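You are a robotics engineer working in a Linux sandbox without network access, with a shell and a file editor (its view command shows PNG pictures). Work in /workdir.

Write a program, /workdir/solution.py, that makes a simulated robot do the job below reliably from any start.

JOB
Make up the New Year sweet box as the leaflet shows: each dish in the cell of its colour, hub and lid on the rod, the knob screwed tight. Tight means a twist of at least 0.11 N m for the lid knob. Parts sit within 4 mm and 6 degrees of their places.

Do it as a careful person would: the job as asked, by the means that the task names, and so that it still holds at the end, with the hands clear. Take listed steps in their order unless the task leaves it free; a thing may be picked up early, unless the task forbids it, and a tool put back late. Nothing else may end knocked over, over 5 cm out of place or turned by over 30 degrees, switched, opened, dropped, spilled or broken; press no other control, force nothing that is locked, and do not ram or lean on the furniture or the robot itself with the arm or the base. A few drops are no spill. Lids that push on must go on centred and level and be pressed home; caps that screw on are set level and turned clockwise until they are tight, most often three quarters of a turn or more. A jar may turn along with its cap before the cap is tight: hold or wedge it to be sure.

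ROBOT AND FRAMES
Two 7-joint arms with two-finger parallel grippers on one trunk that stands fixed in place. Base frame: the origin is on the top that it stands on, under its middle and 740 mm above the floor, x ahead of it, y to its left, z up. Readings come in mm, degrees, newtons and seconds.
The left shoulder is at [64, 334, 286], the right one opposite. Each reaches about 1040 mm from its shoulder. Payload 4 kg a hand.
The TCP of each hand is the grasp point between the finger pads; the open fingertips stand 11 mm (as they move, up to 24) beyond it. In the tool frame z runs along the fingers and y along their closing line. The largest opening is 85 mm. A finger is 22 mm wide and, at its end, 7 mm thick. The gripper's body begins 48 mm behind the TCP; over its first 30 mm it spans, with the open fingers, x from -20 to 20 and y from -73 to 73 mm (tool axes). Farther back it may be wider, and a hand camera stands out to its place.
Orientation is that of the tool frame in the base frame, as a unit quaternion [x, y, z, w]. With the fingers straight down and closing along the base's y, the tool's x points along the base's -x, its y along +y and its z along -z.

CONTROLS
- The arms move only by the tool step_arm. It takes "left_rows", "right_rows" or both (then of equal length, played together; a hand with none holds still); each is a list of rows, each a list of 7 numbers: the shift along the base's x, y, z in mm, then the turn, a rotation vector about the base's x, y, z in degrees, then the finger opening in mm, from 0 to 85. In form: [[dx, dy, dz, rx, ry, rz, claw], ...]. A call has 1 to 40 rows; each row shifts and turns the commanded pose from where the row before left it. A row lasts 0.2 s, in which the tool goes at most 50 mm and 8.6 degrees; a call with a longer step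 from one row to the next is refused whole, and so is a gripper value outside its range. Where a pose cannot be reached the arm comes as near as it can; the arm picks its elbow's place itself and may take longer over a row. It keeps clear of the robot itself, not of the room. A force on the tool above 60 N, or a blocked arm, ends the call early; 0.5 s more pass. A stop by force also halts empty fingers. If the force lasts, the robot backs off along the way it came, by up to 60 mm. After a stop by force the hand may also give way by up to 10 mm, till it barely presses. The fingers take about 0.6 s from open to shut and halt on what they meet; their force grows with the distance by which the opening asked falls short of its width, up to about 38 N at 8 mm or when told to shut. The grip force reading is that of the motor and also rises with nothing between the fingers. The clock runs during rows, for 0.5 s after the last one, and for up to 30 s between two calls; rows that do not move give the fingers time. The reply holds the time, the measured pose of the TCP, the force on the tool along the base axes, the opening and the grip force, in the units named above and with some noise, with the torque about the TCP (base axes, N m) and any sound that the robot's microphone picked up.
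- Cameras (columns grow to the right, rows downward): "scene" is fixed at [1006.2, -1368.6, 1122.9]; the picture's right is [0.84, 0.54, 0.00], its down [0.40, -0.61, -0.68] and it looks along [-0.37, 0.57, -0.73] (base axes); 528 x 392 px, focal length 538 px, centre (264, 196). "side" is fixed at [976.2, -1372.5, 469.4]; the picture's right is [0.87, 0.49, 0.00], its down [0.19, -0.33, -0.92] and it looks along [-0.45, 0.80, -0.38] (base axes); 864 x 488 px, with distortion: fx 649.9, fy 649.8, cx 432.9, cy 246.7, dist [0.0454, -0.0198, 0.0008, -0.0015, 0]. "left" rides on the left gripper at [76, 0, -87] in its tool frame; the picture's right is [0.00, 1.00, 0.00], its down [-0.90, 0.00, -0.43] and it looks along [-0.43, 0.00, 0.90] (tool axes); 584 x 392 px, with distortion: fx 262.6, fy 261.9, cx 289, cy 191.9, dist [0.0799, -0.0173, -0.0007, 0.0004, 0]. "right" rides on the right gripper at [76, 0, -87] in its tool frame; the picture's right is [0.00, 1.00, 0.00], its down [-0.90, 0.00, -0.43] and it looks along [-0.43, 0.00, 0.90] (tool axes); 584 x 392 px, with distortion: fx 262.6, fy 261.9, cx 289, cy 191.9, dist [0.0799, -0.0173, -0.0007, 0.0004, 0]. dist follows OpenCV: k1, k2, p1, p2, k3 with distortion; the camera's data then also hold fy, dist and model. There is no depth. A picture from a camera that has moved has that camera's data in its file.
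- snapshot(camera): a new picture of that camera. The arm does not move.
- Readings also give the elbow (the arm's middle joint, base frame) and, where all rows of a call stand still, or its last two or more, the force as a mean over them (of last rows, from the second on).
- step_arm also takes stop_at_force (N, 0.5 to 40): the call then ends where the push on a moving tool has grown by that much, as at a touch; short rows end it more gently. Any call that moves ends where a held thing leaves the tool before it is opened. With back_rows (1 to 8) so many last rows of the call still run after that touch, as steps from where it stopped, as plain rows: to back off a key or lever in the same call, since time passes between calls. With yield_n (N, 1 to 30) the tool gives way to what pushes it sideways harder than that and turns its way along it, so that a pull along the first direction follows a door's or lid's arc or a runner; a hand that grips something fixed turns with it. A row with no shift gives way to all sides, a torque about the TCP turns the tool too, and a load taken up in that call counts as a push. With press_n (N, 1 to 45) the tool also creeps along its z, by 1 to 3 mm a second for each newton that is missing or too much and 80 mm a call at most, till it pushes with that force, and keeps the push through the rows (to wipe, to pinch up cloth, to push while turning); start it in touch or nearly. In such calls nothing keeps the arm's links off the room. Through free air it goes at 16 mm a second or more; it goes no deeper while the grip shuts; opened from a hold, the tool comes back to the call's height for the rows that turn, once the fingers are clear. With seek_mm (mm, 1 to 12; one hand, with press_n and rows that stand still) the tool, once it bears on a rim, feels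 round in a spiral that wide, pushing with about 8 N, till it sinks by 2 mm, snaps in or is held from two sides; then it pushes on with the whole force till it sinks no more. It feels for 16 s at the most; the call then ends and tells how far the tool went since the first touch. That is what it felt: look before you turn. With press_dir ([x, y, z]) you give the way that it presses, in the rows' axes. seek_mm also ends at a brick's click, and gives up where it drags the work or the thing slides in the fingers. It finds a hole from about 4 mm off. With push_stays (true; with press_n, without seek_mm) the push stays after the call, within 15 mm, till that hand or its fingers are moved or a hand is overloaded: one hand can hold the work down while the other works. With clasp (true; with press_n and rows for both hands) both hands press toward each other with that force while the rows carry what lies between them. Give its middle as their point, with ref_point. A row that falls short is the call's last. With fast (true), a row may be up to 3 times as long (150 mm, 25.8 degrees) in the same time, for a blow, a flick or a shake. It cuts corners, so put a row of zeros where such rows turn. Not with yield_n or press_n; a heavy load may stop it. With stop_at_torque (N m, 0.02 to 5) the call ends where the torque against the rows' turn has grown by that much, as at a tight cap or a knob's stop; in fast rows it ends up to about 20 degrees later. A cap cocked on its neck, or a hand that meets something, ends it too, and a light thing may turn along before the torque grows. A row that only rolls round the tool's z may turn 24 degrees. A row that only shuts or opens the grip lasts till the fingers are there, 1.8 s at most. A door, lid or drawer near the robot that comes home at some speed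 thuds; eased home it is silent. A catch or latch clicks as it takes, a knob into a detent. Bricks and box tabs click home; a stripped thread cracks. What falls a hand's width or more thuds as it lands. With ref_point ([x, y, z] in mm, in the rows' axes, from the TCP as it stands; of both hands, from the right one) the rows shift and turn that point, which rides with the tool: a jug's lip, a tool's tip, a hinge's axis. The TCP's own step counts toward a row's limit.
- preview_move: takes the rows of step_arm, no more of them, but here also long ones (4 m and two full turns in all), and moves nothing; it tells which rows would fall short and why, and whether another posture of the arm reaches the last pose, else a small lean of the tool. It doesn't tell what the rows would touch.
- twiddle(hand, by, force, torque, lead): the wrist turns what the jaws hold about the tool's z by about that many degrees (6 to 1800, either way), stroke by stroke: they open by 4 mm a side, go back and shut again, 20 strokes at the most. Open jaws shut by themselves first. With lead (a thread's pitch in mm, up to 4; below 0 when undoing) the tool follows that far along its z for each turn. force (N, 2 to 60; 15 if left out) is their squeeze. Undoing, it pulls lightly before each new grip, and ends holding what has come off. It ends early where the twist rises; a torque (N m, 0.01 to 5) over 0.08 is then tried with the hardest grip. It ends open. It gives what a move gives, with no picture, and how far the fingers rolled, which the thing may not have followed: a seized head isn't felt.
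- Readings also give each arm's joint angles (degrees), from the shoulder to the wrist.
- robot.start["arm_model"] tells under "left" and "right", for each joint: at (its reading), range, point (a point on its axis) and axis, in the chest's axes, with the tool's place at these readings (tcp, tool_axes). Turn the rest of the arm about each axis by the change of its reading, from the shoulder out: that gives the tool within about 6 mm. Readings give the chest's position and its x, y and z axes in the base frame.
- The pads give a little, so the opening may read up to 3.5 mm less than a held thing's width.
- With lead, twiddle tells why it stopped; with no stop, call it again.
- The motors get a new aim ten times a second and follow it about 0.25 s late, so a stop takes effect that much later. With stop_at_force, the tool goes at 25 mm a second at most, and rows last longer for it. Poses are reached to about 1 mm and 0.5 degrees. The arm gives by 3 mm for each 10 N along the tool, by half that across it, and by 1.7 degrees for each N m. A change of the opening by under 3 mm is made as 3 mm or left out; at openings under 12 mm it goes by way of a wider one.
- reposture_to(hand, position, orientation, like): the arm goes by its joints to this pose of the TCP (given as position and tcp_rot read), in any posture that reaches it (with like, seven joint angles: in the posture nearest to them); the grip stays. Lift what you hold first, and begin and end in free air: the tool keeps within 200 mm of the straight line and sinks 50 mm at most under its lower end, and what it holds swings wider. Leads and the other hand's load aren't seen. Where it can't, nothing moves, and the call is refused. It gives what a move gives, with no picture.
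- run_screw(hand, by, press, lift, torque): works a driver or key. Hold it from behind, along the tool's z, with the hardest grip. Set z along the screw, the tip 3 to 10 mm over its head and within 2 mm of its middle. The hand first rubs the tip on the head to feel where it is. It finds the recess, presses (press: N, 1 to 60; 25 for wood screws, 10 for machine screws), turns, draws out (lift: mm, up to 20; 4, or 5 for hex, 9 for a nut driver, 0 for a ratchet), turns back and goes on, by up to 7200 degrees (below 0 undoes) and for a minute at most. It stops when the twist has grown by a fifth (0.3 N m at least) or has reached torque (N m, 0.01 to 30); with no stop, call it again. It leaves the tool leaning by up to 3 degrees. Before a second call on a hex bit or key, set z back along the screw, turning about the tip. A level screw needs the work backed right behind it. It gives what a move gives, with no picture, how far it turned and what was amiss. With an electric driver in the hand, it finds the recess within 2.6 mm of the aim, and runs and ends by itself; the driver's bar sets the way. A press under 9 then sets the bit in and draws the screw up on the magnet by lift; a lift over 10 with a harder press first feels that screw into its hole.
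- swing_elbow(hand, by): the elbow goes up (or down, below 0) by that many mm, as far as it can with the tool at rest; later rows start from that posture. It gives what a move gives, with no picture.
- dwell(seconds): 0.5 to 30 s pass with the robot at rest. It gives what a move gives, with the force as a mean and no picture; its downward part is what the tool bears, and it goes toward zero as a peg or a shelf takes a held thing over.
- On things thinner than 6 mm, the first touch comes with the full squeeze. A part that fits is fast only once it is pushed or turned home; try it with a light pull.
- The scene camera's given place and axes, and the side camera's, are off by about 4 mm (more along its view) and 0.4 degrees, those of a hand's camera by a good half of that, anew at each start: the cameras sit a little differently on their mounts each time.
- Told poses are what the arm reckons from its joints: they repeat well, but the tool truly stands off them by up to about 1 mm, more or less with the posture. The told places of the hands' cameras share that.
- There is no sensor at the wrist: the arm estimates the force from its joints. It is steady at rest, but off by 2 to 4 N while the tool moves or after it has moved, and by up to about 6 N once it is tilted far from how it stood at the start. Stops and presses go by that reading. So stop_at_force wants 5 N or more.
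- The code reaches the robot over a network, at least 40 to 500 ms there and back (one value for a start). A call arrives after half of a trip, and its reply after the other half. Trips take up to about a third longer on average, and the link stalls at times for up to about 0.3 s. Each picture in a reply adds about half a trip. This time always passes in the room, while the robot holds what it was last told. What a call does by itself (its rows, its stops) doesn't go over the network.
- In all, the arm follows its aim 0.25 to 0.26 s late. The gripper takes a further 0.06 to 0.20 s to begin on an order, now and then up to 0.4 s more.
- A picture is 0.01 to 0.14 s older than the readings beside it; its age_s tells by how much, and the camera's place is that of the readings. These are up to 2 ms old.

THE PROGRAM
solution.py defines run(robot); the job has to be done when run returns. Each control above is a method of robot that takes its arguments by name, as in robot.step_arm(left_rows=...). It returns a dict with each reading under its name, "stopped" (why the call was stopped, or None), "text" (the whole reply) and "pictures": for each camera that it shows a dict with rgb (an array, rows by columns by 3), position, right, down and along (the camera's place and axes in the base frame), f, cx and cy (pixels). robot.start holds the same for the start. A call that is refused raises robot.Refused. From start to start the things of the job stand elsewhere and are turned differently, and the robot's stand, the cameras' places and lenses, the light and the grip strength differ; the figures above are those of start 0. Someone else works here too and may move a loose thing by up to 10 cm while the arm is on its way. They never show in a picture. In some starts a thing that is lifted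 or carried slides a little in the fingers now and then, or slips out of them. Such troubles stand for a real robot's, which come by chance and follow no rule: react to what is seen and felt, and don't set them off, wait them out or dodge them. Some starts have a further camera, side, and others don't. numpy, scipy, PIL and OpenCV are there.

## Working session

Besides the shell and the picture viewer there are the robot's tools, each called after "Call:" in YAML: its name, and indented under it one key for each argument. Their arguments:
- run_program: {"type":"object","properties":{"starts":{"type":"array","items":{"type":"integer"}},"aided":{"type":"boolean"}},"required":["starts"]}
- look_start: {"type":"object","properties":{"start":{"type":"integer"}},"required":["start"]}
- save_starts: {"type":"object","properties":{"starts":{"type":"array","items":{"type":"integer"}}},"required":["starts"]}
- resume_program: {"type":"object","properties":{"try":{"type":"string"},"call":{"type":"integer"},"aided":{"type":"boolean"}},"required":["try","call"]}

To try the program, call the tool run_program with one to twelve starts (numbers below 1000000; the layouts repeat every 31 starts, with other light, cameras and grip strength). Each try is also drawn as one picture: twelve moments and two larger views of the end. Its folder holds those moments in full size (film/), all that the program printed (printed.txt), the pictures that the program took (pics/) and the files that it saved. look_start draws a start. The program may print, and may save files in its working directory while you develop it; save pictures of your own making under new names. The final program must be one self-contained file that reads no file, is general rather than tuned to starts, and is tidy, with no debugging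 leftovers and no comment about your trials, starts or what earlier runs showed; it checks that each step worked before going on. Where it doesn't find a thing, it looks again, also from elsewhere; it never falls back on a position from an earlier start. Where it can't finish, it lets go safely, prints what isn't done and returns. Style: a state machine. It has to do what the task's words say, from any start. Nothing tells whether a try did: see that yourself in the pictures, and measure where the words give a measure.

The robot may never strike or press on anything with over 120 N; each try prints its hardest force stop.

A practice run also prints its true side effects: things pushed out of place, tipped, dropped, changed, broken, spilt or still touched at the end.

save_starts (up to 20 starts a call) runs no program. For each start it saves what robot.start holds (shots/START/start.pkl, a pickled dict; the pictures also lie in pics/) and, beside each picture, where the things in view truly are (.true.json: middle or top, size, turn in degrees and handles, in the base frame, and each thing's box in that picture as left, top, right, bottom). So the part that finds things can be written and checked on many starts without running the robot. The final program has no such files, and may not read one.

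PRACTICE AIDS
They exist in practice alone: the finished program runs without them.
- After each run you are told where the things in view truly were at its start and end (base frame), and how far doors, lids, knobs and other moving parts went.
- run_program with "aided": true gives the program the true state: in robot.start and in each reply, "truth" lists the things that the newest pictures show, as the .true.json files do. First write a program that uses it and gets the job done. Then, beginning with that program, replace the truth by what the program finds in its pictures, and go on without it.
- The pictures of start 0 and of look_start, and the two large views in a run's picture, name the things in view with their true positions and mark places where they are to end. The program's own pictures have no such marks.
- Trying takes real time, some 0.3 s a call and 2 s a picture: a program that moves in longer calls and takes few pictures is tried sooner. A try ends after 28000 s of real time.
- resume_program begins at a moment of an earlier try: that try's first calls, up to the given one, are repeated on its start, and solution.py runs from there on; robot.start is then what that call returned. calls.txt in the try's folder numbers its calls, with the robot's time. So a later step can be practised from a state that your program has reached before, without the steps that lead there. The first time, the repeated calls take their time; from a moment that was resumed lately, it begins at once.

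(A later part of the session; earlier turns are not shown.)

Call:
run_program:
  starts: [479,511,543,576,609,642,675,708,740]

```text
start 479: the program ran to its end; ended at 644 s after 316 calls; force stops 0; side effects: none; picture: runs/029_start479/film.png
truly, at the start (base frame, mm): red date dish middle [446.0, -497.0, 32.0], turned 43.0 degrees; melon seed dish middle [212.0, -443.0, 32.0], turned 139.0 degrees; green raisin dish middle [561.0, -388.0, 32.0], turned 130.0 degrees; kumquat dish middle [360.0, -667.0, 29.0], turned 30.0 degrees; peanut dish middle [308.0, -358.0, 32.0], turned 39.0 degrees; lotus seed dish middle [511.0, -268.0, 26.0], turned 179.0 degrees; dried plum dish middle [251.0, -558.0, 29.0], turned -149.0 degrees; haw candy dish middle [378.0, -288.0, 32.0], turned 42.0 degrees; centre hub middle [353.0, -442.0, 33.0], turned -115.0 degrees; sweet box lid middle [808.0, -769.0, 28.0], turned 47.0 degrees; lid knob middle [480.0, -750.0, 19.0], turned -56.0 degrees; labelled board middle [315.0, 33.0, 30.0], turned -45.0 degrees; end board middle [341.0, 58.0, 30.0], turned -45.0 degrees; end board middle [366.0, 83.0, 30.0], turned -45.0 degrees; back board middle [392.0, 109.0, 30.0], turned -45.0 degrees; board rack middle [354.0, 71.0, 10.0], turned -45.0 degrees
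truly, at the end (base frame, mm): red date dish middle [531.0, -652.0, 38.0], turned -135.0 degrees; melon seed dish middle [578.0, -672.0, 38.0], turned -90.0 degrees; green raisin dish middle [624.0, -652.0, 38.0], turned -45.0 degrees; kumquat dish middle [644.0, -606.0, 38.0], turned 0.0 degrees; peanut dish middle [625.0, -559.0, 38.0], turned 45.0 degrees; lotus seed dish middle [578.0, -539.0, 38.0], turned 90.0 degrees; dried plum dish middle [532.0, -559.0, 38.0], turned 135.0 degrees; haw candy dish middle [512.0, -605.0, 38.0], turned -180.0 degrees; centre hub middle [578.0, -605.0, 39.0], turned -129.0 degrees; sweet box lid middle [578.0, -606.0, 62.0], turned 16.0 degrees; lid knob middle [577.0, -605.0, 93.0], turned -57.0 degrees; round sweet box middle [577.0, -605.0, 50.0], turned -45.0 degrees; sweet box board middle [552.0, -602.0, 4.0], turned -45.0 degrees; labelled board middle [315.0, 33.0, 30.0], turned -45.0 degrees; end board middle [341.0, 58.0, 30.0], turned -45.0 degrees; end board middle [366.0, 83.0, 30.0], turned -45.0 degrees
hub is in place
kumquat dish is in place
green raisin dish is in place
melon seed dish is in place
red date dish is in place
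haw candy dish is in place
dried plum dish is in place
lotus seed dish is in place
pick, peanut dish: the fingers shut to 0 mm, not 15
peanut dish is in place
lid is in place
knob is in place
the box is made up and its knob is tight

start 511: the program ran to its end; ended at 636 s after 318 calls; force stops 0; side effects: none; picture: runs/029_start511/film.png
truly, at the start (base frame, mm): red date dish middle [446.0, -497.0, 32.0], turned 43.0 degrees; melon seed dish middle [134.0, -429.0, 28.0], turned -59.0 degrees; green raisin dish middle [448.0, -357.0, 32.0], turned 48.0 degrees; kumquat dish middle [376.0, -568.0, 32.0], turned 53.0 degrees; peanut dish middle [308.0, -358.0, 32.0], turned 39.0 degrees; lotus seed dish middle [593.0, -340.0, 24.0], turned -120.0 degrees; dried plum dish middle [306.0, -498.0, 32.0], turned 38.0 degrees; haw candy dish middle [382.0, -227.0, 32.0], turned 75.0 degrees; centre hub middle [378.0, -427.0, 33.0], turned -45.0 degrees; sweet box lid middle [776.0, -776.0, 28.0], turned -45.0 degrees; lid knob middle [391.0, -668.0, 19.0], turned -54.0 degrees; sweet box leaflet middle [709.0, -106.0, 145.0], turned -39.0 degrees; end board middle [366.0, 83.0, 30.0], turned -45.0 degrees; back board middle [392.0, 109.0, 30.0], turned -45.0 degrees; end board middle [341.0, 58.0, 30.0], turned -45.0 degrees; labelled board middle [315.0, 33.0, 30.0], turned -45.0 degrees
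truly, at the end (base frame, mm): red date dish middle [531.0, -652.0, 38.0], turned -135.0 degrees; melon seed dish middle [577.0, -671.0, 38.0], turned -90.0 degrees; green raisin dish middle [624.0, -653.0, 38.0], turned -45.0 degrees; kumquat dish middle [644.0, -606.0, 38.0], turned 0.0 degrees; peanut dish middle [624.0, -559.0, 38.0], turned 45.0 degrees; lotus seed dish middle [577.0, -540.0, 38.0], turned 91.0 degrees; dried plum dish middle [531.0, -559.0, 38.0], turned 135.0 degrees; haw candy dish middle [512.0, -606.0, 38.0], turned -180.0 degrees; centre hub middle [578.0, -606.0, 39.0], turned -66.0 degrees; sweet box lid middle [578.0, -606.0, 62.0], turned -11.0 degrees; lid knob middle [577.0, -606.0, 93.0], turned -45.0 degrees; round sweet box middle [577.0, -606.0, 50.0], turned -45.0 degrees; sweet box board middle [552.0, -602.0, 4.0], turned -45.0 degrees; end board middle [366.0, 83.0, 30.0], turned -45.0 degrees; end board middle [341.0, 58.0, 30.0], turned -45.0 degrees; back board middle [392.0, 109.0, 30.0], turned -45.0 degrees
hub is in place
kumquat dish is in place
green raisin dish is in place
melon seed dish is in place
red date dish is in place
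haw candy dish is in place
dried plum dish is in place
lotus seed dish is in place
peanut dish is in place
lid is in place
knob is in place
the box is made up and its knob is tight

start 543: the program ran to its end; ended at 861 s after 338 calls; force stops 0; side effects: none; picture: runs/029_start543/film.png
truly, at the start (base frame, mm): red date dish middle [446.0, -497.0, 32.0], turned 43.0 degrees; melon seed dish middle [178.0, -419.0, 32.0], turned -100.0 degrees; green raisin dish middle [584.0, -324.0, 24.0], turned -34.0 degrees; kumquat dish middle [330.0, -641.0, 28.0], turned 118.0 degrees; peanut dish middle [289.0, -331.0, 32.0], turned 67.0 degrees; lotus seed dish middle [517.0, -426.0, 32.0], turned 35.0 degrees; dried plum dish middle [306.0, -498.0, 32.0], turned 38.0 degrees; haw candy dish middle [357.0, -253.0, 32.0], turned 118.0 degrees; centre hub middle [378.0, -427.0, 33.0], turned -45.0 degrees; sweet box lid middle [817.0, -743.0, 28.0], turned 139.0 degrees; lid knob middle [426.0, -651.0, 19.0], turned 39.0 degrees; sweet box leaflet middle [653.0, -151.0, 145.0], turned -51.0 degrees; end board middle [366.0, 83.0, 30.0], turned -45.0 degrees; back board middle [392.0, 109.0, 30.0], turned -45.0 degrees; end board middle [341.0, 58.0, 30.0], turned -45.0 degrees; labelled board middle [315.0, 33.0, 30.0], turned -45.0 degrees
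truly, at the end (base frame, mm): red date dish middle [532.0, -653.0, 38.0], turned -134.0 degrees; melon seed dish middle [578.0, -672.0, 38.0], turned -89.0 degrees; green raisin dish middle [626.0, -651.0, 38.0], turned -44.0 degrees; kumquat dish middle [643.0, -604.0, 38.0], turned 1.0 degrees; peanut dish middle [623.0, -557.0, 38.0], turned 46.0 degrees; lotus seed dish middle [576.0, -539.0, 38.0], turned 91.0 degrees; dried plum dish middle [530.0, -559.0, 38.0], turned 136.0 degrees; haw candy dish middle [511.0, -607.0, 38.0], turned -179.0 degrees; centre hub middle [578.0, -605.0, 39.0], turned -64.0 degrees; sweet box lid middle [578.0, -605.0, 62.0], turned 134.0 degrees; lid knob middle [577.0, -605.0, 93.0], turned 47.0 degrees; round sweet box middle [577.0, -605.0, 50.0], turned -44.0 degrees; sweet box board middle [552.0, -602.0, 4.0], turned -45.0 degrees; end board middle [366.0, 83.0, 30.0], turned -45.0 degrees; end board middle [341.0, 58.0, 30.0], turned -45.0 degrees; back board middle [392.0, 109.0, 30.0], turned -45.0 degrees
hub is in place
place, kumquat dish: it slipped out of the fingers
kumquat dish is in place
green raisin dish is in place
melon seed dish is in place
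red date dish is in place
haw candy dish is in place
dried plum dish is in place
lotus seed dish is in place
check, peanut dish: it does not seem to sit in its place
peanut dish is in place
place, lid: it slipped out of the fingers
lid is in place
knob is in place
the box is made up and its knob is tight

start 576: the program ran to its end; ended at 656 s after 309 calls; force stops 0; side effects: none; picture: runs/029_start576/film.png
truly, at the start (base frame, mm): red date dish middle [446.0, -497.0, 32.0], turned 43.0 degrees; melon seed dish middle [180.0, -439.0, 32.0], turned 138.0 degrees; green raisin dish middle [445.0, -337.0, 32.0], turned 131.0 degrees; kumquat dish middle [513.0, -841.0, 27.0], turned 119.0 degrees; peanut dish middle [308.0, -358.0, 32.0], turned 39.0 degrees; lotus seed dish middle [550.0, -400.0, 32.0], turned -140.0 degrees; dried plum dish middle [306.0, -498.0, 32.0], turned 38.0 degrees; haw candy dish middle [356.0, -248.0, 32.0], turned 128.0 degrees; centre hub middle [385.0, -689.0, 30.0], turned -34.0 degrees; sweet box lid middle [809.0, -768.0, 28.0], turned -163.0 degrees; lid knob middle [463.0, -743.0, 19.0], turned 8.0 degrees; labelled board middle [315.0, 33.0, 30.0], turned -45.0 degrees; end board middle [341.0, 58.0, 30.0], turned -45.0 degrees; end board middle [366.0, 83.0, 30.0], turned -45.0 degrees; back board middle [392.0, 109.0, 30.0], turned -45.0 degrees; board rack middle [354.0, 71.0, 10.0], turned -45.0 degrees
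truly, at the end (base frame, mm): red date dish middle [531.0, -652.0, 38.0], turned -135.0 degrees; melon seed dish middle [578.0, -672.0, 38.0], turned -90.0 degrees; green raisin dish middle [624.0, -652.0, 38.0], turned -45.0 degrees; kumquat dish middle [644.0, -605.0, 38.0], turned 1.0 degrees; peanut dish middle [624.0, -558.0, 38.0], turned 45.0 degrees; lotus seed dish middle [576.0, -539.0, 38.0], turned 90.0 degrees; dried plum dish middle [531.0, -559.0, 38.0], turned 135.0 degrees; haw candy dish middle [512.0, -606.0, 38.0], turned -180.0 degrees; centre hub middle [578.0, -605.0, 39.0], turned -13.0 degrees; sweet box lid middle [576.0, -605.0, 62.0], turned -133.0 degrees; lid knob middle [577.0, -605.0, 93.0], turned 23.0 degrees; round sweet box middle [577.0, -605.0, 50.0], turned -45.0 degrees; sweet box board middle [552.0, -602.0, 4.0], turned -45.0 degrees; end board middle [341.0, 58.0, 30.0], turned -45.0 degrees; labelled board middle [315.0, 33.0, 30.0], turned -45.0 degrees; end board middle [366.0, 83.0, 30.0], turned -45.0 degrees
place, hub: it slipped out of the fingers
hub is in place
kumquat dish is in place
green raisin dish is in place
melon seed dish is in place
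red date dish is in place
haw candy dish is in place
dried plum dish is in place
lotus seed dish is in place
peanut dish is in place
lid is in place
knob is in place
the box is made up and its knob is tight

start 609: the program ran to its end; ended at 874 s after 338 calls; force stops 0; side effects: none; picture: runs/029_start609/film.png
truly, at the start (base frame, mm): red date dish middle [446.0, -497.0, 32.0], turned 43.0 degrees; melon seed dish middle [214.0, -441.0, 32.0], turned 110.0 degrees; green raisin dish middle [502.0, -362.0, 32.0], turned -44.0 degrees; kumquat dish middle [350.0, -644.0, 30.0], turned -40.0 degrees; peanut dish middle [269.0, -343.0, 32.0], turned 45.0 degrees; lotus seed dish middle [688.0, -482.0, 29.0], turned 137.0 degrees; dried plum dish middle [285.0, -507.0, 32.0], turned 48.0 degrees; haw candy dish middle [450.0, -272.0, 32.0], turned -127.0 degrees; centre hub middle [334.0, -412.0, 33.0], turned 121.0 degrees; sweet box lid middle [776.0, -776.0, 28.0], turned -45.0 degrees; lid knob middle [535.0, -787.0, 19.0], turned 169.0 degrees; labelled board middle [315.0, 33.0, 30.0], turned -45.0 degrees; end board middle [341.0, 58.0, 30.0], turned -45.0 degrees; end board middle [366.0, 83.0, 30.0], turned -45.0 degrees; back board middle [392.0, 109.0, 30.0], turned -45.0 degrees; board rack middle [354.0, 71.0, 10.0], turned -45.0 degrees
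truly, at the end (base frame, mm): red date dish middle [531.0, -652.0, 38.0], turned -135.0 degrees; melon seed dish middle [578.0, -672.0, 38.0], turned -91.0 degrees; green raisin dish middle [625.0, -652.0, 38.0], turned -45.0 degrees; kumquat dish middle [644.0, -606.0, 38.0], turned 0.0 degrees; peanut dish middle [624.0, -559.0, 38.0], turned 45.0 degrees; lotus seed dish middle [577.0, -540.0, 38.0], turned 90.0 degrees; dried plum dish middle [531.0, -559.0, 38.0], turned 135.0 degrees; haw candy dish middle [512.0, -606.0, 38.0], turned 180.0 degrees; centre hub middle [578.0, -606.0, 39.0], turned 100.0 degrees; sweet box lid middle [577.0, -606.0, 62.0], turned -6.0 degrees; lid knob middle [577.0, -605.0, 93.0], turned 176.0 degrees; round sweet box middle [577.0, -605.0, 50.0], turned -45.0 degrees; sweet box board middle [552.0, -602.0, 4.0], turned -45.0 degrees; labelled board middle [315.0, 33.0, 30.0], turned -45.0 degrees; end board middle [341.0, 58.0, 30.0], turned -45.0 degrees; end board middle [366.0, 83.0, 30.0], turned -45.0 degrees
hub is in place
kumquat dish is in place
green raisin dish is in place
check, melon seed dish: it does not seem to sit in its place
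melon seed dish is in place
red date dish is in place
haw candy dish is in place
check, dried plum dish: it does not seem to sit in its place
dried plum dish is in place
check, lotus seed dish: it does not seem to sit in its place
lotus seed dish is in place
peanut dish is in place
lid is in place
knob is in place
the box is made up and its knob is tight

start 642: the program ran to its end; ended at 633 s after 300 calls; force stops 0; side effects: none; picture: runs/029_start642/film.png
truly, at the start (base frame, mm): red date dish middle [446.0, -497.0, 32.0], turned 43.0 degrees; melon seed dish middle [210.0, -405.0, 32.0], turned -40.0 degrees; green raisin dish middle [523.0, -245.0, 24.0], turned -80.0 degrees; kumquat dish middle [356.0, -587.0, 32.0], turned 121.0 degrees; peanut dish middle [308.0, -358.0, 32.0], turned 39.0 degrees; lotus seed dish middle [732.0, -432.0, 24.0], turned 51.0 degrees; dried plum dish middle [306.0, -498.0, 32.0], turned 38.0 degrees; haw candy dish middle [366.0, -247.0, 32.0], turned 29.0 degrees; centre hub middle [378.0, -427.0, 33.0], turned -45.0 degrees; sweet box lid middle [831.0, -747.0, 28.0], turned -176.0 degrees; lid knob middle [426.0, -701.0, 19.0], turned -174.0 degrees; round sweet box middle [577.0, -605.0, 50.0], turned -45.0 degrees; labelled board middle [315.0, 33.0, 30.0], turned -45.0 degrees; sweet box board middle [552.0, -602.0, 4.0], turned -45.0 degrees; end board middle [341.0, 58.0, 30.0], turned -45.0 degrees; end board middle [366.0, 83.0, 30.0], turned -45.0 degrees
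truly, at the end (base frame, mm): red date dish middle [531.0, -652.0, 38.0], turned -135.0 degrees; melon seed dish middle [577.0, -671.0, 38.0], turned -90.0 degrees; green raisin dish middle [624.0, -653.0, 38.0], turned -45.0 degrees; kumquat dish middle [643.0, -605.0, 38.0], turned 0.0 degrees; peanut dish middle [624.0, -558.0, 38.0], turned 45.0 degrees; lotus seed dish middle [577.0, -539.0, 38.0], turned 91.0 degrees; dried plum dish middle [530.0, -559.0, 38.0], turned 135.0 degrees; haw candy dish middle [512.0, -606.0, 38.0], turned -180.0 degrees; centre hub middle [577.0, -605.0, 39.0], turned -46.0 degrees; sweet box lid middle [576.0, -605.0, 62.0], turned -155.0 degrees; lid knob middle [577.0, -606.0, 93.0], turned -169.0 degrees; round sweet box middle [577.0, -606.0, 50.0], turned -45.0 degrees; sweet box board middle [552.0, -602.0, 4.0], turned -45.0 degrees; labelled board middle [315.0, 33.0, 30.0], turned -45.0 degrees; end board middle [341.0, 58.0, 30.0], turned -45.0 degrees; end board middle [366.0, 83.0, 30.0], turned -45.0 degrees
hub is in place
kumquat dish is in place
green raisin dish is in place
melon seed dish is in place
red date dish is in place
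haw candy dish is in place
dried plum dish is in place
lotus seed dish is in place
peanut dish is in place
lid is in place
knob is in place
the box is made up and its knob is tight

start 675: the program ran to its end; ended at 709 s after 299 calls; force stops 0; side effects: none; picture: runs/029_start675/film.png
truly, at the start (base frame, mm): red date dish middle [446.0, -497.0, 32.0], turned 43.0 degrees; melon seed dish middle [160.0, -420.0, 31.0], turned -158.0 degrees; green raisin dish middle [472.0, -318.0, 32.0], turned 76.0 degrees; kumquat dish middle [375.0, -650.0, 32.0], turned -125.0 degrees; peanut dish middle [295.0, -335.0, 32.0], turned -149.0 degrees; lotus seed dish middle [580.0, -369.0, 29.0], turned -118.0 degrees; dried plum dish middle [306.0, -498.0, 32.0], turned 38.0 degrees; haw candy dish middle [411.0, -201.0, 29.0], turned -112.0 degrees; centre hub middle [378.0, -427.0, 33.0], turned -45.0 degrees; sweet box lid middle [828.0, -728.0, 28.0], turned -111.0 degrees; lid knob middle [499.0, -824.0, 11.0], turned -7.0 degrees; sweet box leaflet middle [705.0, -129.0, 145.0], turned -41.0 degrees; end board middle [366.0, 83.0, 30.0], turned -45.0 degrees; back board middle [392.0, 109.0, 30.0], turned -45.0 degrees; end board middle [341.0, 58.0, 30.0], turned -45.0 degrees; labelled board middle [315.0, 33.0, 30.0], turned -45.0 degrees
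truly, at the end (base frame, mm): red date dish middle [530.0, -652.0, 38.0], turned -135.0 degrees; melon seed dish middle [577.0, -671.0, 38.0], turned -90.0 degrees; green raisin dish middle [623.0, -653.0, 38.0], turned -45.0 degrees; kumquat dish middle [643.0, -606.0, 38.0], turned -1.0 degrees; peanut dish middle [623.0, -560.0, 38.0], turned 45.0 degrees; lotus seed dish middle [577.0, -540.0, 38.0], turned 90.0 degrees; dried plum dish middle [531.0, -559.0, 38.0], turned 134.0 degrees; haw candy dish middle [511.0, -605.0, 38.0], turned 180.0 degrees; centre hub middle [578.0, -606.0, 39.0], turned -66.0 degrees; sweet box lid middle [577.0, -605.0, 62.0], turned -76.0 degrees; lid knob middle [577.0, -605.0, 93.0], turned 3.0 degrees; round sweet box middle [577.0, -605.0, 50.0], turned -45.0 degrees; sweet box board middle [552.0, -602.0, 4.0], turned -45.0 degrees; end board middle [341.0, 58.0, 30.0], turned -45.0 degrees; end board middle [366.0, 83.0, 30.0], turned -45.0 degrees; labelled board middle [315.0, 33.0, 30.0], turned -45.0 degrees
hub is in place
kumquat dish is in place
green raisin dish is in place
melon seed dish is in place
red date dish is in place
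haw candy dish is in place
dried plum dish is in place
lotus seed dish is in place
peanut dish is in place
lid is in place
knob is in place
the box is made up and its knob is tight

start 708: the program ran to its end; ended at 975 s after 403 calls; force stops 0; side effects: none; picture: runs/029_start708/film.png
truly, at the start (base frame, mm): red date dish middle [446.0, -497.0, 32.0], turned 43.0 degrees; melon seed dish middle [190.0, -413.0, 32.0], turned -54.0 degrees; green raisin dish middle [576.0, -247.0, 24.0], turned 53.0 degrees; kumquat dish middle [376.0, -675.0, 30.0], turned -128.0 degrees; peanut dish middle [297.0, -373.0, 32.0], turned -124.0 degrees; lotus seed dish middle [551.0, -397.0, 32.0], turned -42.0 degrees; dried plum dish middle [457.0, -758.0, 30.0], turned 141.0 degrees; haw candy dish middle [269.0, -533.0, 32.0], turned 91.0 degrees; centre hub middle [349.0, -262.0, 33.0], turned -135.0 degrees; sweet box lid middle [850.0, -710.0, 28.0], turned 167.0 degrees; lid knob middle [551.0, -848.0, 12.0], turned 159.0 degrees; sweet box leaflet middle [677.0, -133.0, 145.0], turned -53.0 degrees; round sweet box middle [577.0, -605.0, 50.0], turned -45.0 degrees; sweet box board middle [552.0, -602.0, 4.0], turned -45.0 degrees; back board middle [392.0, 109.0, 30.0], turned -45.0 degrees; end board middle [366.0, 83.0, 30.0], turned -45.0 degrees
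truly, at the end (base frame, mm): red date dish middle [530.0, -652.0, 38.0], turned -134.0 degrees; melon seed dish middle [578.0, -671.0, 38.0], turned -90.0 degrees; green raisin dish middle [623.0, -651.0, 38.0], turned -45.0 degrees; kumquat dish middle [643.0, -605.0, 38.0], turned 0.0 degrees; peanut dish middle [624.0, -558.0, 38.0], turned 45.0 degrees; lotus seed dish middle [577.0, -539.0, 38.0], turned 90.0 degrees; dried plum dish middle [530.0, -558.0, 38.0], turned 134.0 degrees; haw candy dish middle [511.0, -605.0, 38.0], turned 180.0 degrees; centre hub middle [577.0, -605.0, 39.0], turned -175.0 degrees; sweet box lid middle [578.0, -606.0, 62.0], turned 151.0 degrees; lid knob middle [577.0, -605.0, 93.0], turned 172.0 degrees; round sweet box middle [577.0, -605.0, 50.0], turned -45.0 degrees; sweet box board middle [552.0, -602.0, 4.0], turned -45.0 degrees; end board middle [366.0, 83.0, 30.0], turned -45.0 degrees; end board middle [341.0, 58.0, 30.0], turned -45.0 degrees; back board middle [392.0, 109.0, 30.0], turned -45.0 degrees
hub is in place
kumquat dish is in place
place, green raisin dish: it slipped out of the fingers
green raisin dish is in place
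melon seed dish is in place
red date dish is in place
haw candy dish is in place
dried plum dish is in place
lotus seed dish is in place
peanut dish is in place
lid is in place
knob is in place
the box is made up and its knob is tight

start 740: the program ran to its end; ended at 967 s after 350 calls; force stops 0; side effects: none; picture: runs/029_start740/film.png
truly, at the start (base frame, mm): red date dish middle [286.0, -183.0, 32.0], turned 178.0 degrees; melon seed dish middle [462.0, -391.0, 30.0], turned -82.0 degrees; green raisin dish middle [186.0, -281.0, 32.0], turned -177.0 degrees; kumquat dish middle [386.0, -183.0, 32.0], turned -172.0 degrees; peanut dish middle [337.0, -440.0, 31.0], turned -21.0 degrees; lotus seed dish middle [186.0, -183.0, 32.0], turned 170.0 degrees; dried plum dish middle [386.0, -281.0, 32.0], turned 173.0 degrees; haw candy dish middle [163.0, -414.0, 32.0], turned 107.0 degrees; centre hub middle [267.0, -274.0, 33.0], turned 97.0 degrees; sweet box lid middle [250.0, 248.0, 28.0], turned 90.0 degrees; lid knob middle [422.0, -99.0, 19.0], turned -134.0 degrees; sweet box board middle [285.0, -34.0, 4.0], turned 90.0 degrees; round sweet box middle [270.0, -14.0, 50.0], turned 90.0 degrees; bag tray middle [145.0, -625.0, 22.0], turned 90.0 degrees
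truly, at the end (base frame, mm): red date dish middle [336.0, -14.0, 38.0], turned 0.0 degrees; melon seed dish middle [317.0, 32.0, 38.0], turned 45.0 degrees; green raisin dish middle [271.0, 52.0, 38.0], turned 90.0 degrees; kumquat dish middle [224.0, 33.0, 38.0], turned 135.0 degrees; peanut dish middle [206.0, -14.0, 38.0], turned 180.0 degrees; lotus seed dish middle [224.0, -60.0, 38.0], turned -135.0 degrees; dried plum dish middle [270.0, -80.0, 38.0], turned -90.0 degrees; haw candy dish middle [317.0, -60.0, 38.0], turned -45.0 degrees; centre hub middle [270.0, -14.0, 39.0], turned 141.0 degrees; sweet box lid middle [271.0, -13.0, 62.0], turned 75.0 degrees; lid knob middle [270.0, -14.0, 93.0], turned -120.0 degrees; round sweet box middle [270.0, -14.0, 50.0], turned 90.0 degrees; sweet box board middle [285.0, -34.0, 4.0], turned 90.0 degrees; spice box middle [355.0, 517.0, 35.0], turned 87.0 degrees; sesame paste jar middle [235.0, 520.0, 33.0], turned 94.0 degrees; chilli paste jar middle [245.0, 620.0, 37.0], turned 86.0 degrees
hub is in place
pick, kumquat dish: the fingers shut to 0 mm, not 15
kumquat dish is in place
stage, green raisin dish: it slipped out of the fingers
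green raisin dish is in place
melon seed dish is in place
red date dish is in place
haw candy dish is in place
dried plum dish is in place
lotus seed dish is in place
peanut dish is in place
green raisin dish needs another look
green raisin dish is in place
lid is in place
knob is in place
the box is made up and its knob is tight
```

```bash
cd /workdir && ls -d runs/02[789]_* | wc -l; cat runs/02[789]_*/printed.txt | grep -v "is in place" | sed -E 's/^[a-z_]+, [a-z ]+: //; s/^[a-z ]+ needs/needs/' | sort | uniq -c; echo; grep -lc "slipped" runs/02[789]_*/printed.txt | wc -l; ls runs/029_start740; tail -14 runs/029_start740/calls.txt | cut -c1-260; sed -n '/def screw/,/def recover/p' src/6_job.py
```

```text
31
      8 it does not seem to sit in its place
      2 it has moved
     18 it slipped out of the fingers
      2 needs another look
     31 the box is made up and its knob is tight
      4 the fingers shut to 0 mm, not 15

11
calls.txt
film
film.png
pics
printed.txt
solution.py
337 840.0 s snapshot
338 845.1 s step_arm
339 845.6 s snapshot
340 848.0 s step_arm
341 849.6 s step_arm
342 851.8 s step_arm
343 853.2 s step_arm
344 903.8 s twiddle
345 944.2 s twiddle
346 956.3 s twiddle
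347 958.5 s step_arm
348 960.9 s step_arm
349 964.1 s step_arm
350 966.9 s step_arm
    def screw(self):
        """Turns the knob till the twist is reached twice running, at the end of the thread and not before."""
        self.reach_for_knob()
        stops = 0
        for _ in range(6):
            rolled, twisted = self.arm.twiddle(720, PITCH, TWIST)
            self.turns, stops = self.turns + rolled / 360, stops + 1 if twisted else 0
            if stops == 2 or self.turns > THREAD / PITCH + 2.5:
                break
        self.let_go()
        self.arm.unwind(60)
        if stops < 2 or not (self.turns > 0.8 * THREAD / PITCH or self.knob_is_down()):
            print("the knob has not run down the thread")
            return State.UNSCREW
        self.tight = True
        self.clear_hand()
        print("the box is made up and its knob is tight")
        return State.CHOOSE

    def unscrew(self):
        """Takes the knob off the rod again and sets it down, to be taken anew."""
        arm, knob = self.arm, self.parts[-1]
        knob.setbacks += 3
        if knob.setbacks > MOST_SETBACKS:
            return State.GIVE_UP
        self.reach_for_knob()
        arm.twiddle(-360 * (min(self.turns, THREAD / PITCH) + 0.5), -PITCH, 2 * TWIST)
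        self.hold, self.turns = inverse(arm.tool) @ knob.pose, 0.0
        knob.placed, knob.fell = False, True
        arm.shut_on(KNOB.waist)
        if arm.feel_to(shifted(arm.aim, 10 * UP)) > 3:
            self.let_go()
            return State.GIVE_UP
        arm.rise(20)
        arm.unwind(60)
        return State.STAGE

    def clear_hand(self):
        arm = self.arm
        radius, azimuth = arm.polar(arm.aim[:3, 3])
        spot = arm.shoulder + np.clip(radius, 320, 520) * heading(azimuth)
        arm.follow(arm.route(arm.stance(spot, np.clip(arm.roll(arm.aim), -120, 120))))

    # Setbacks

    def recover(self):
```

View /workdir/runs/029_start740/film.png

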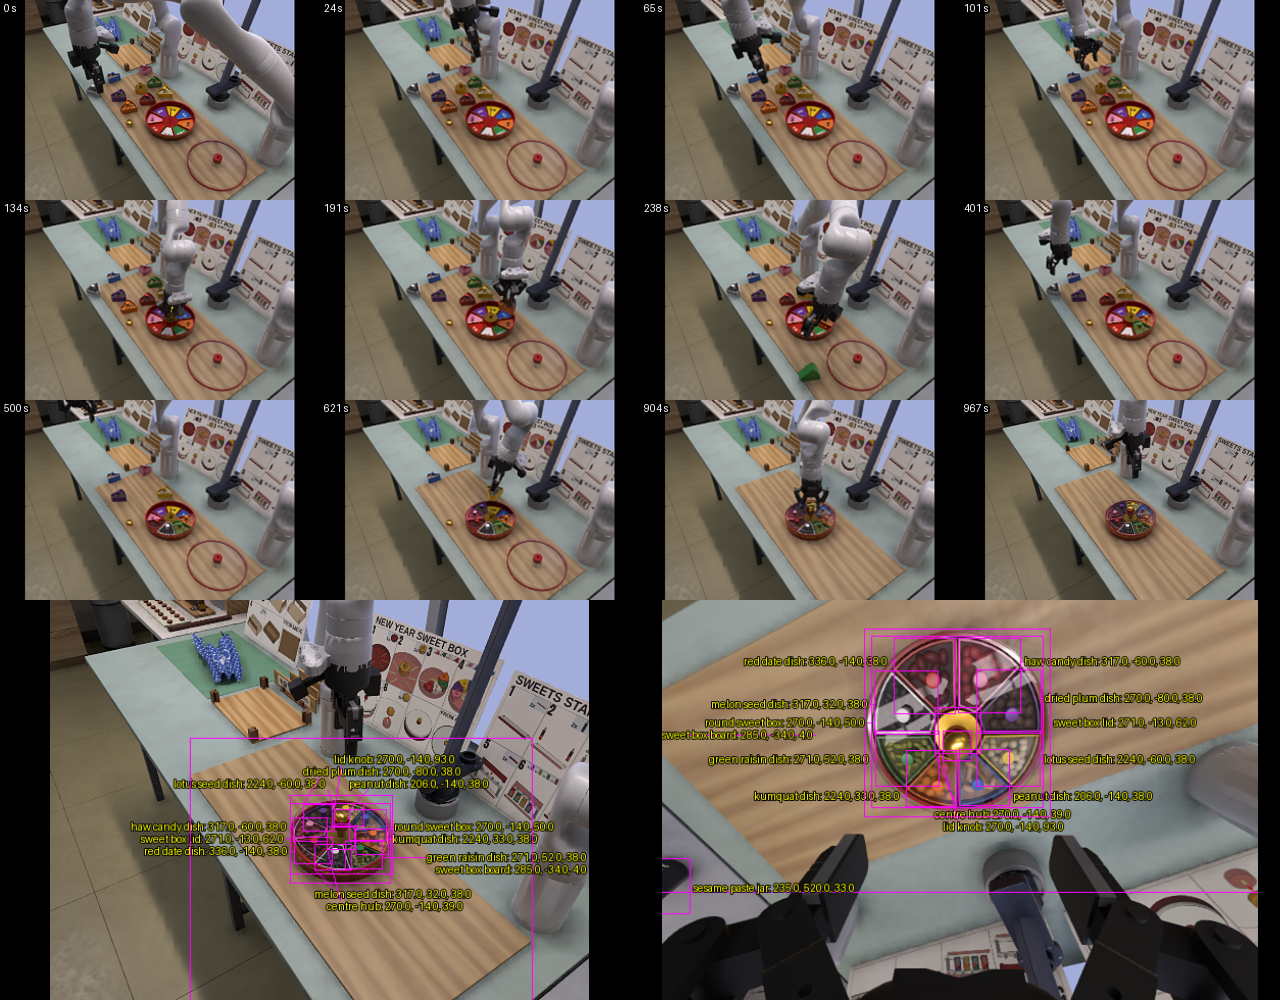

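View /workdir/runs/029_start543/film.png

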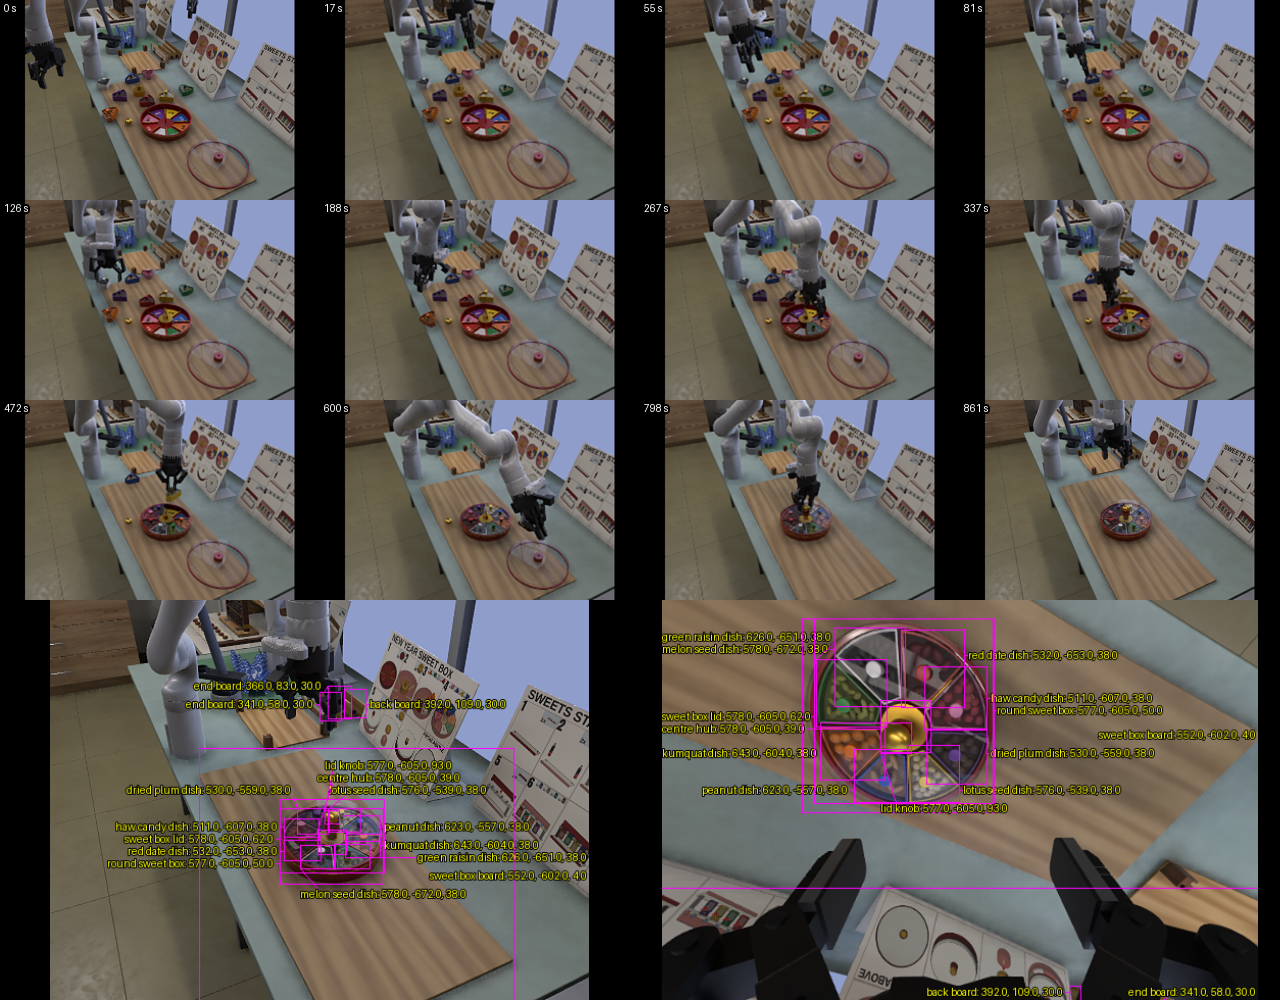

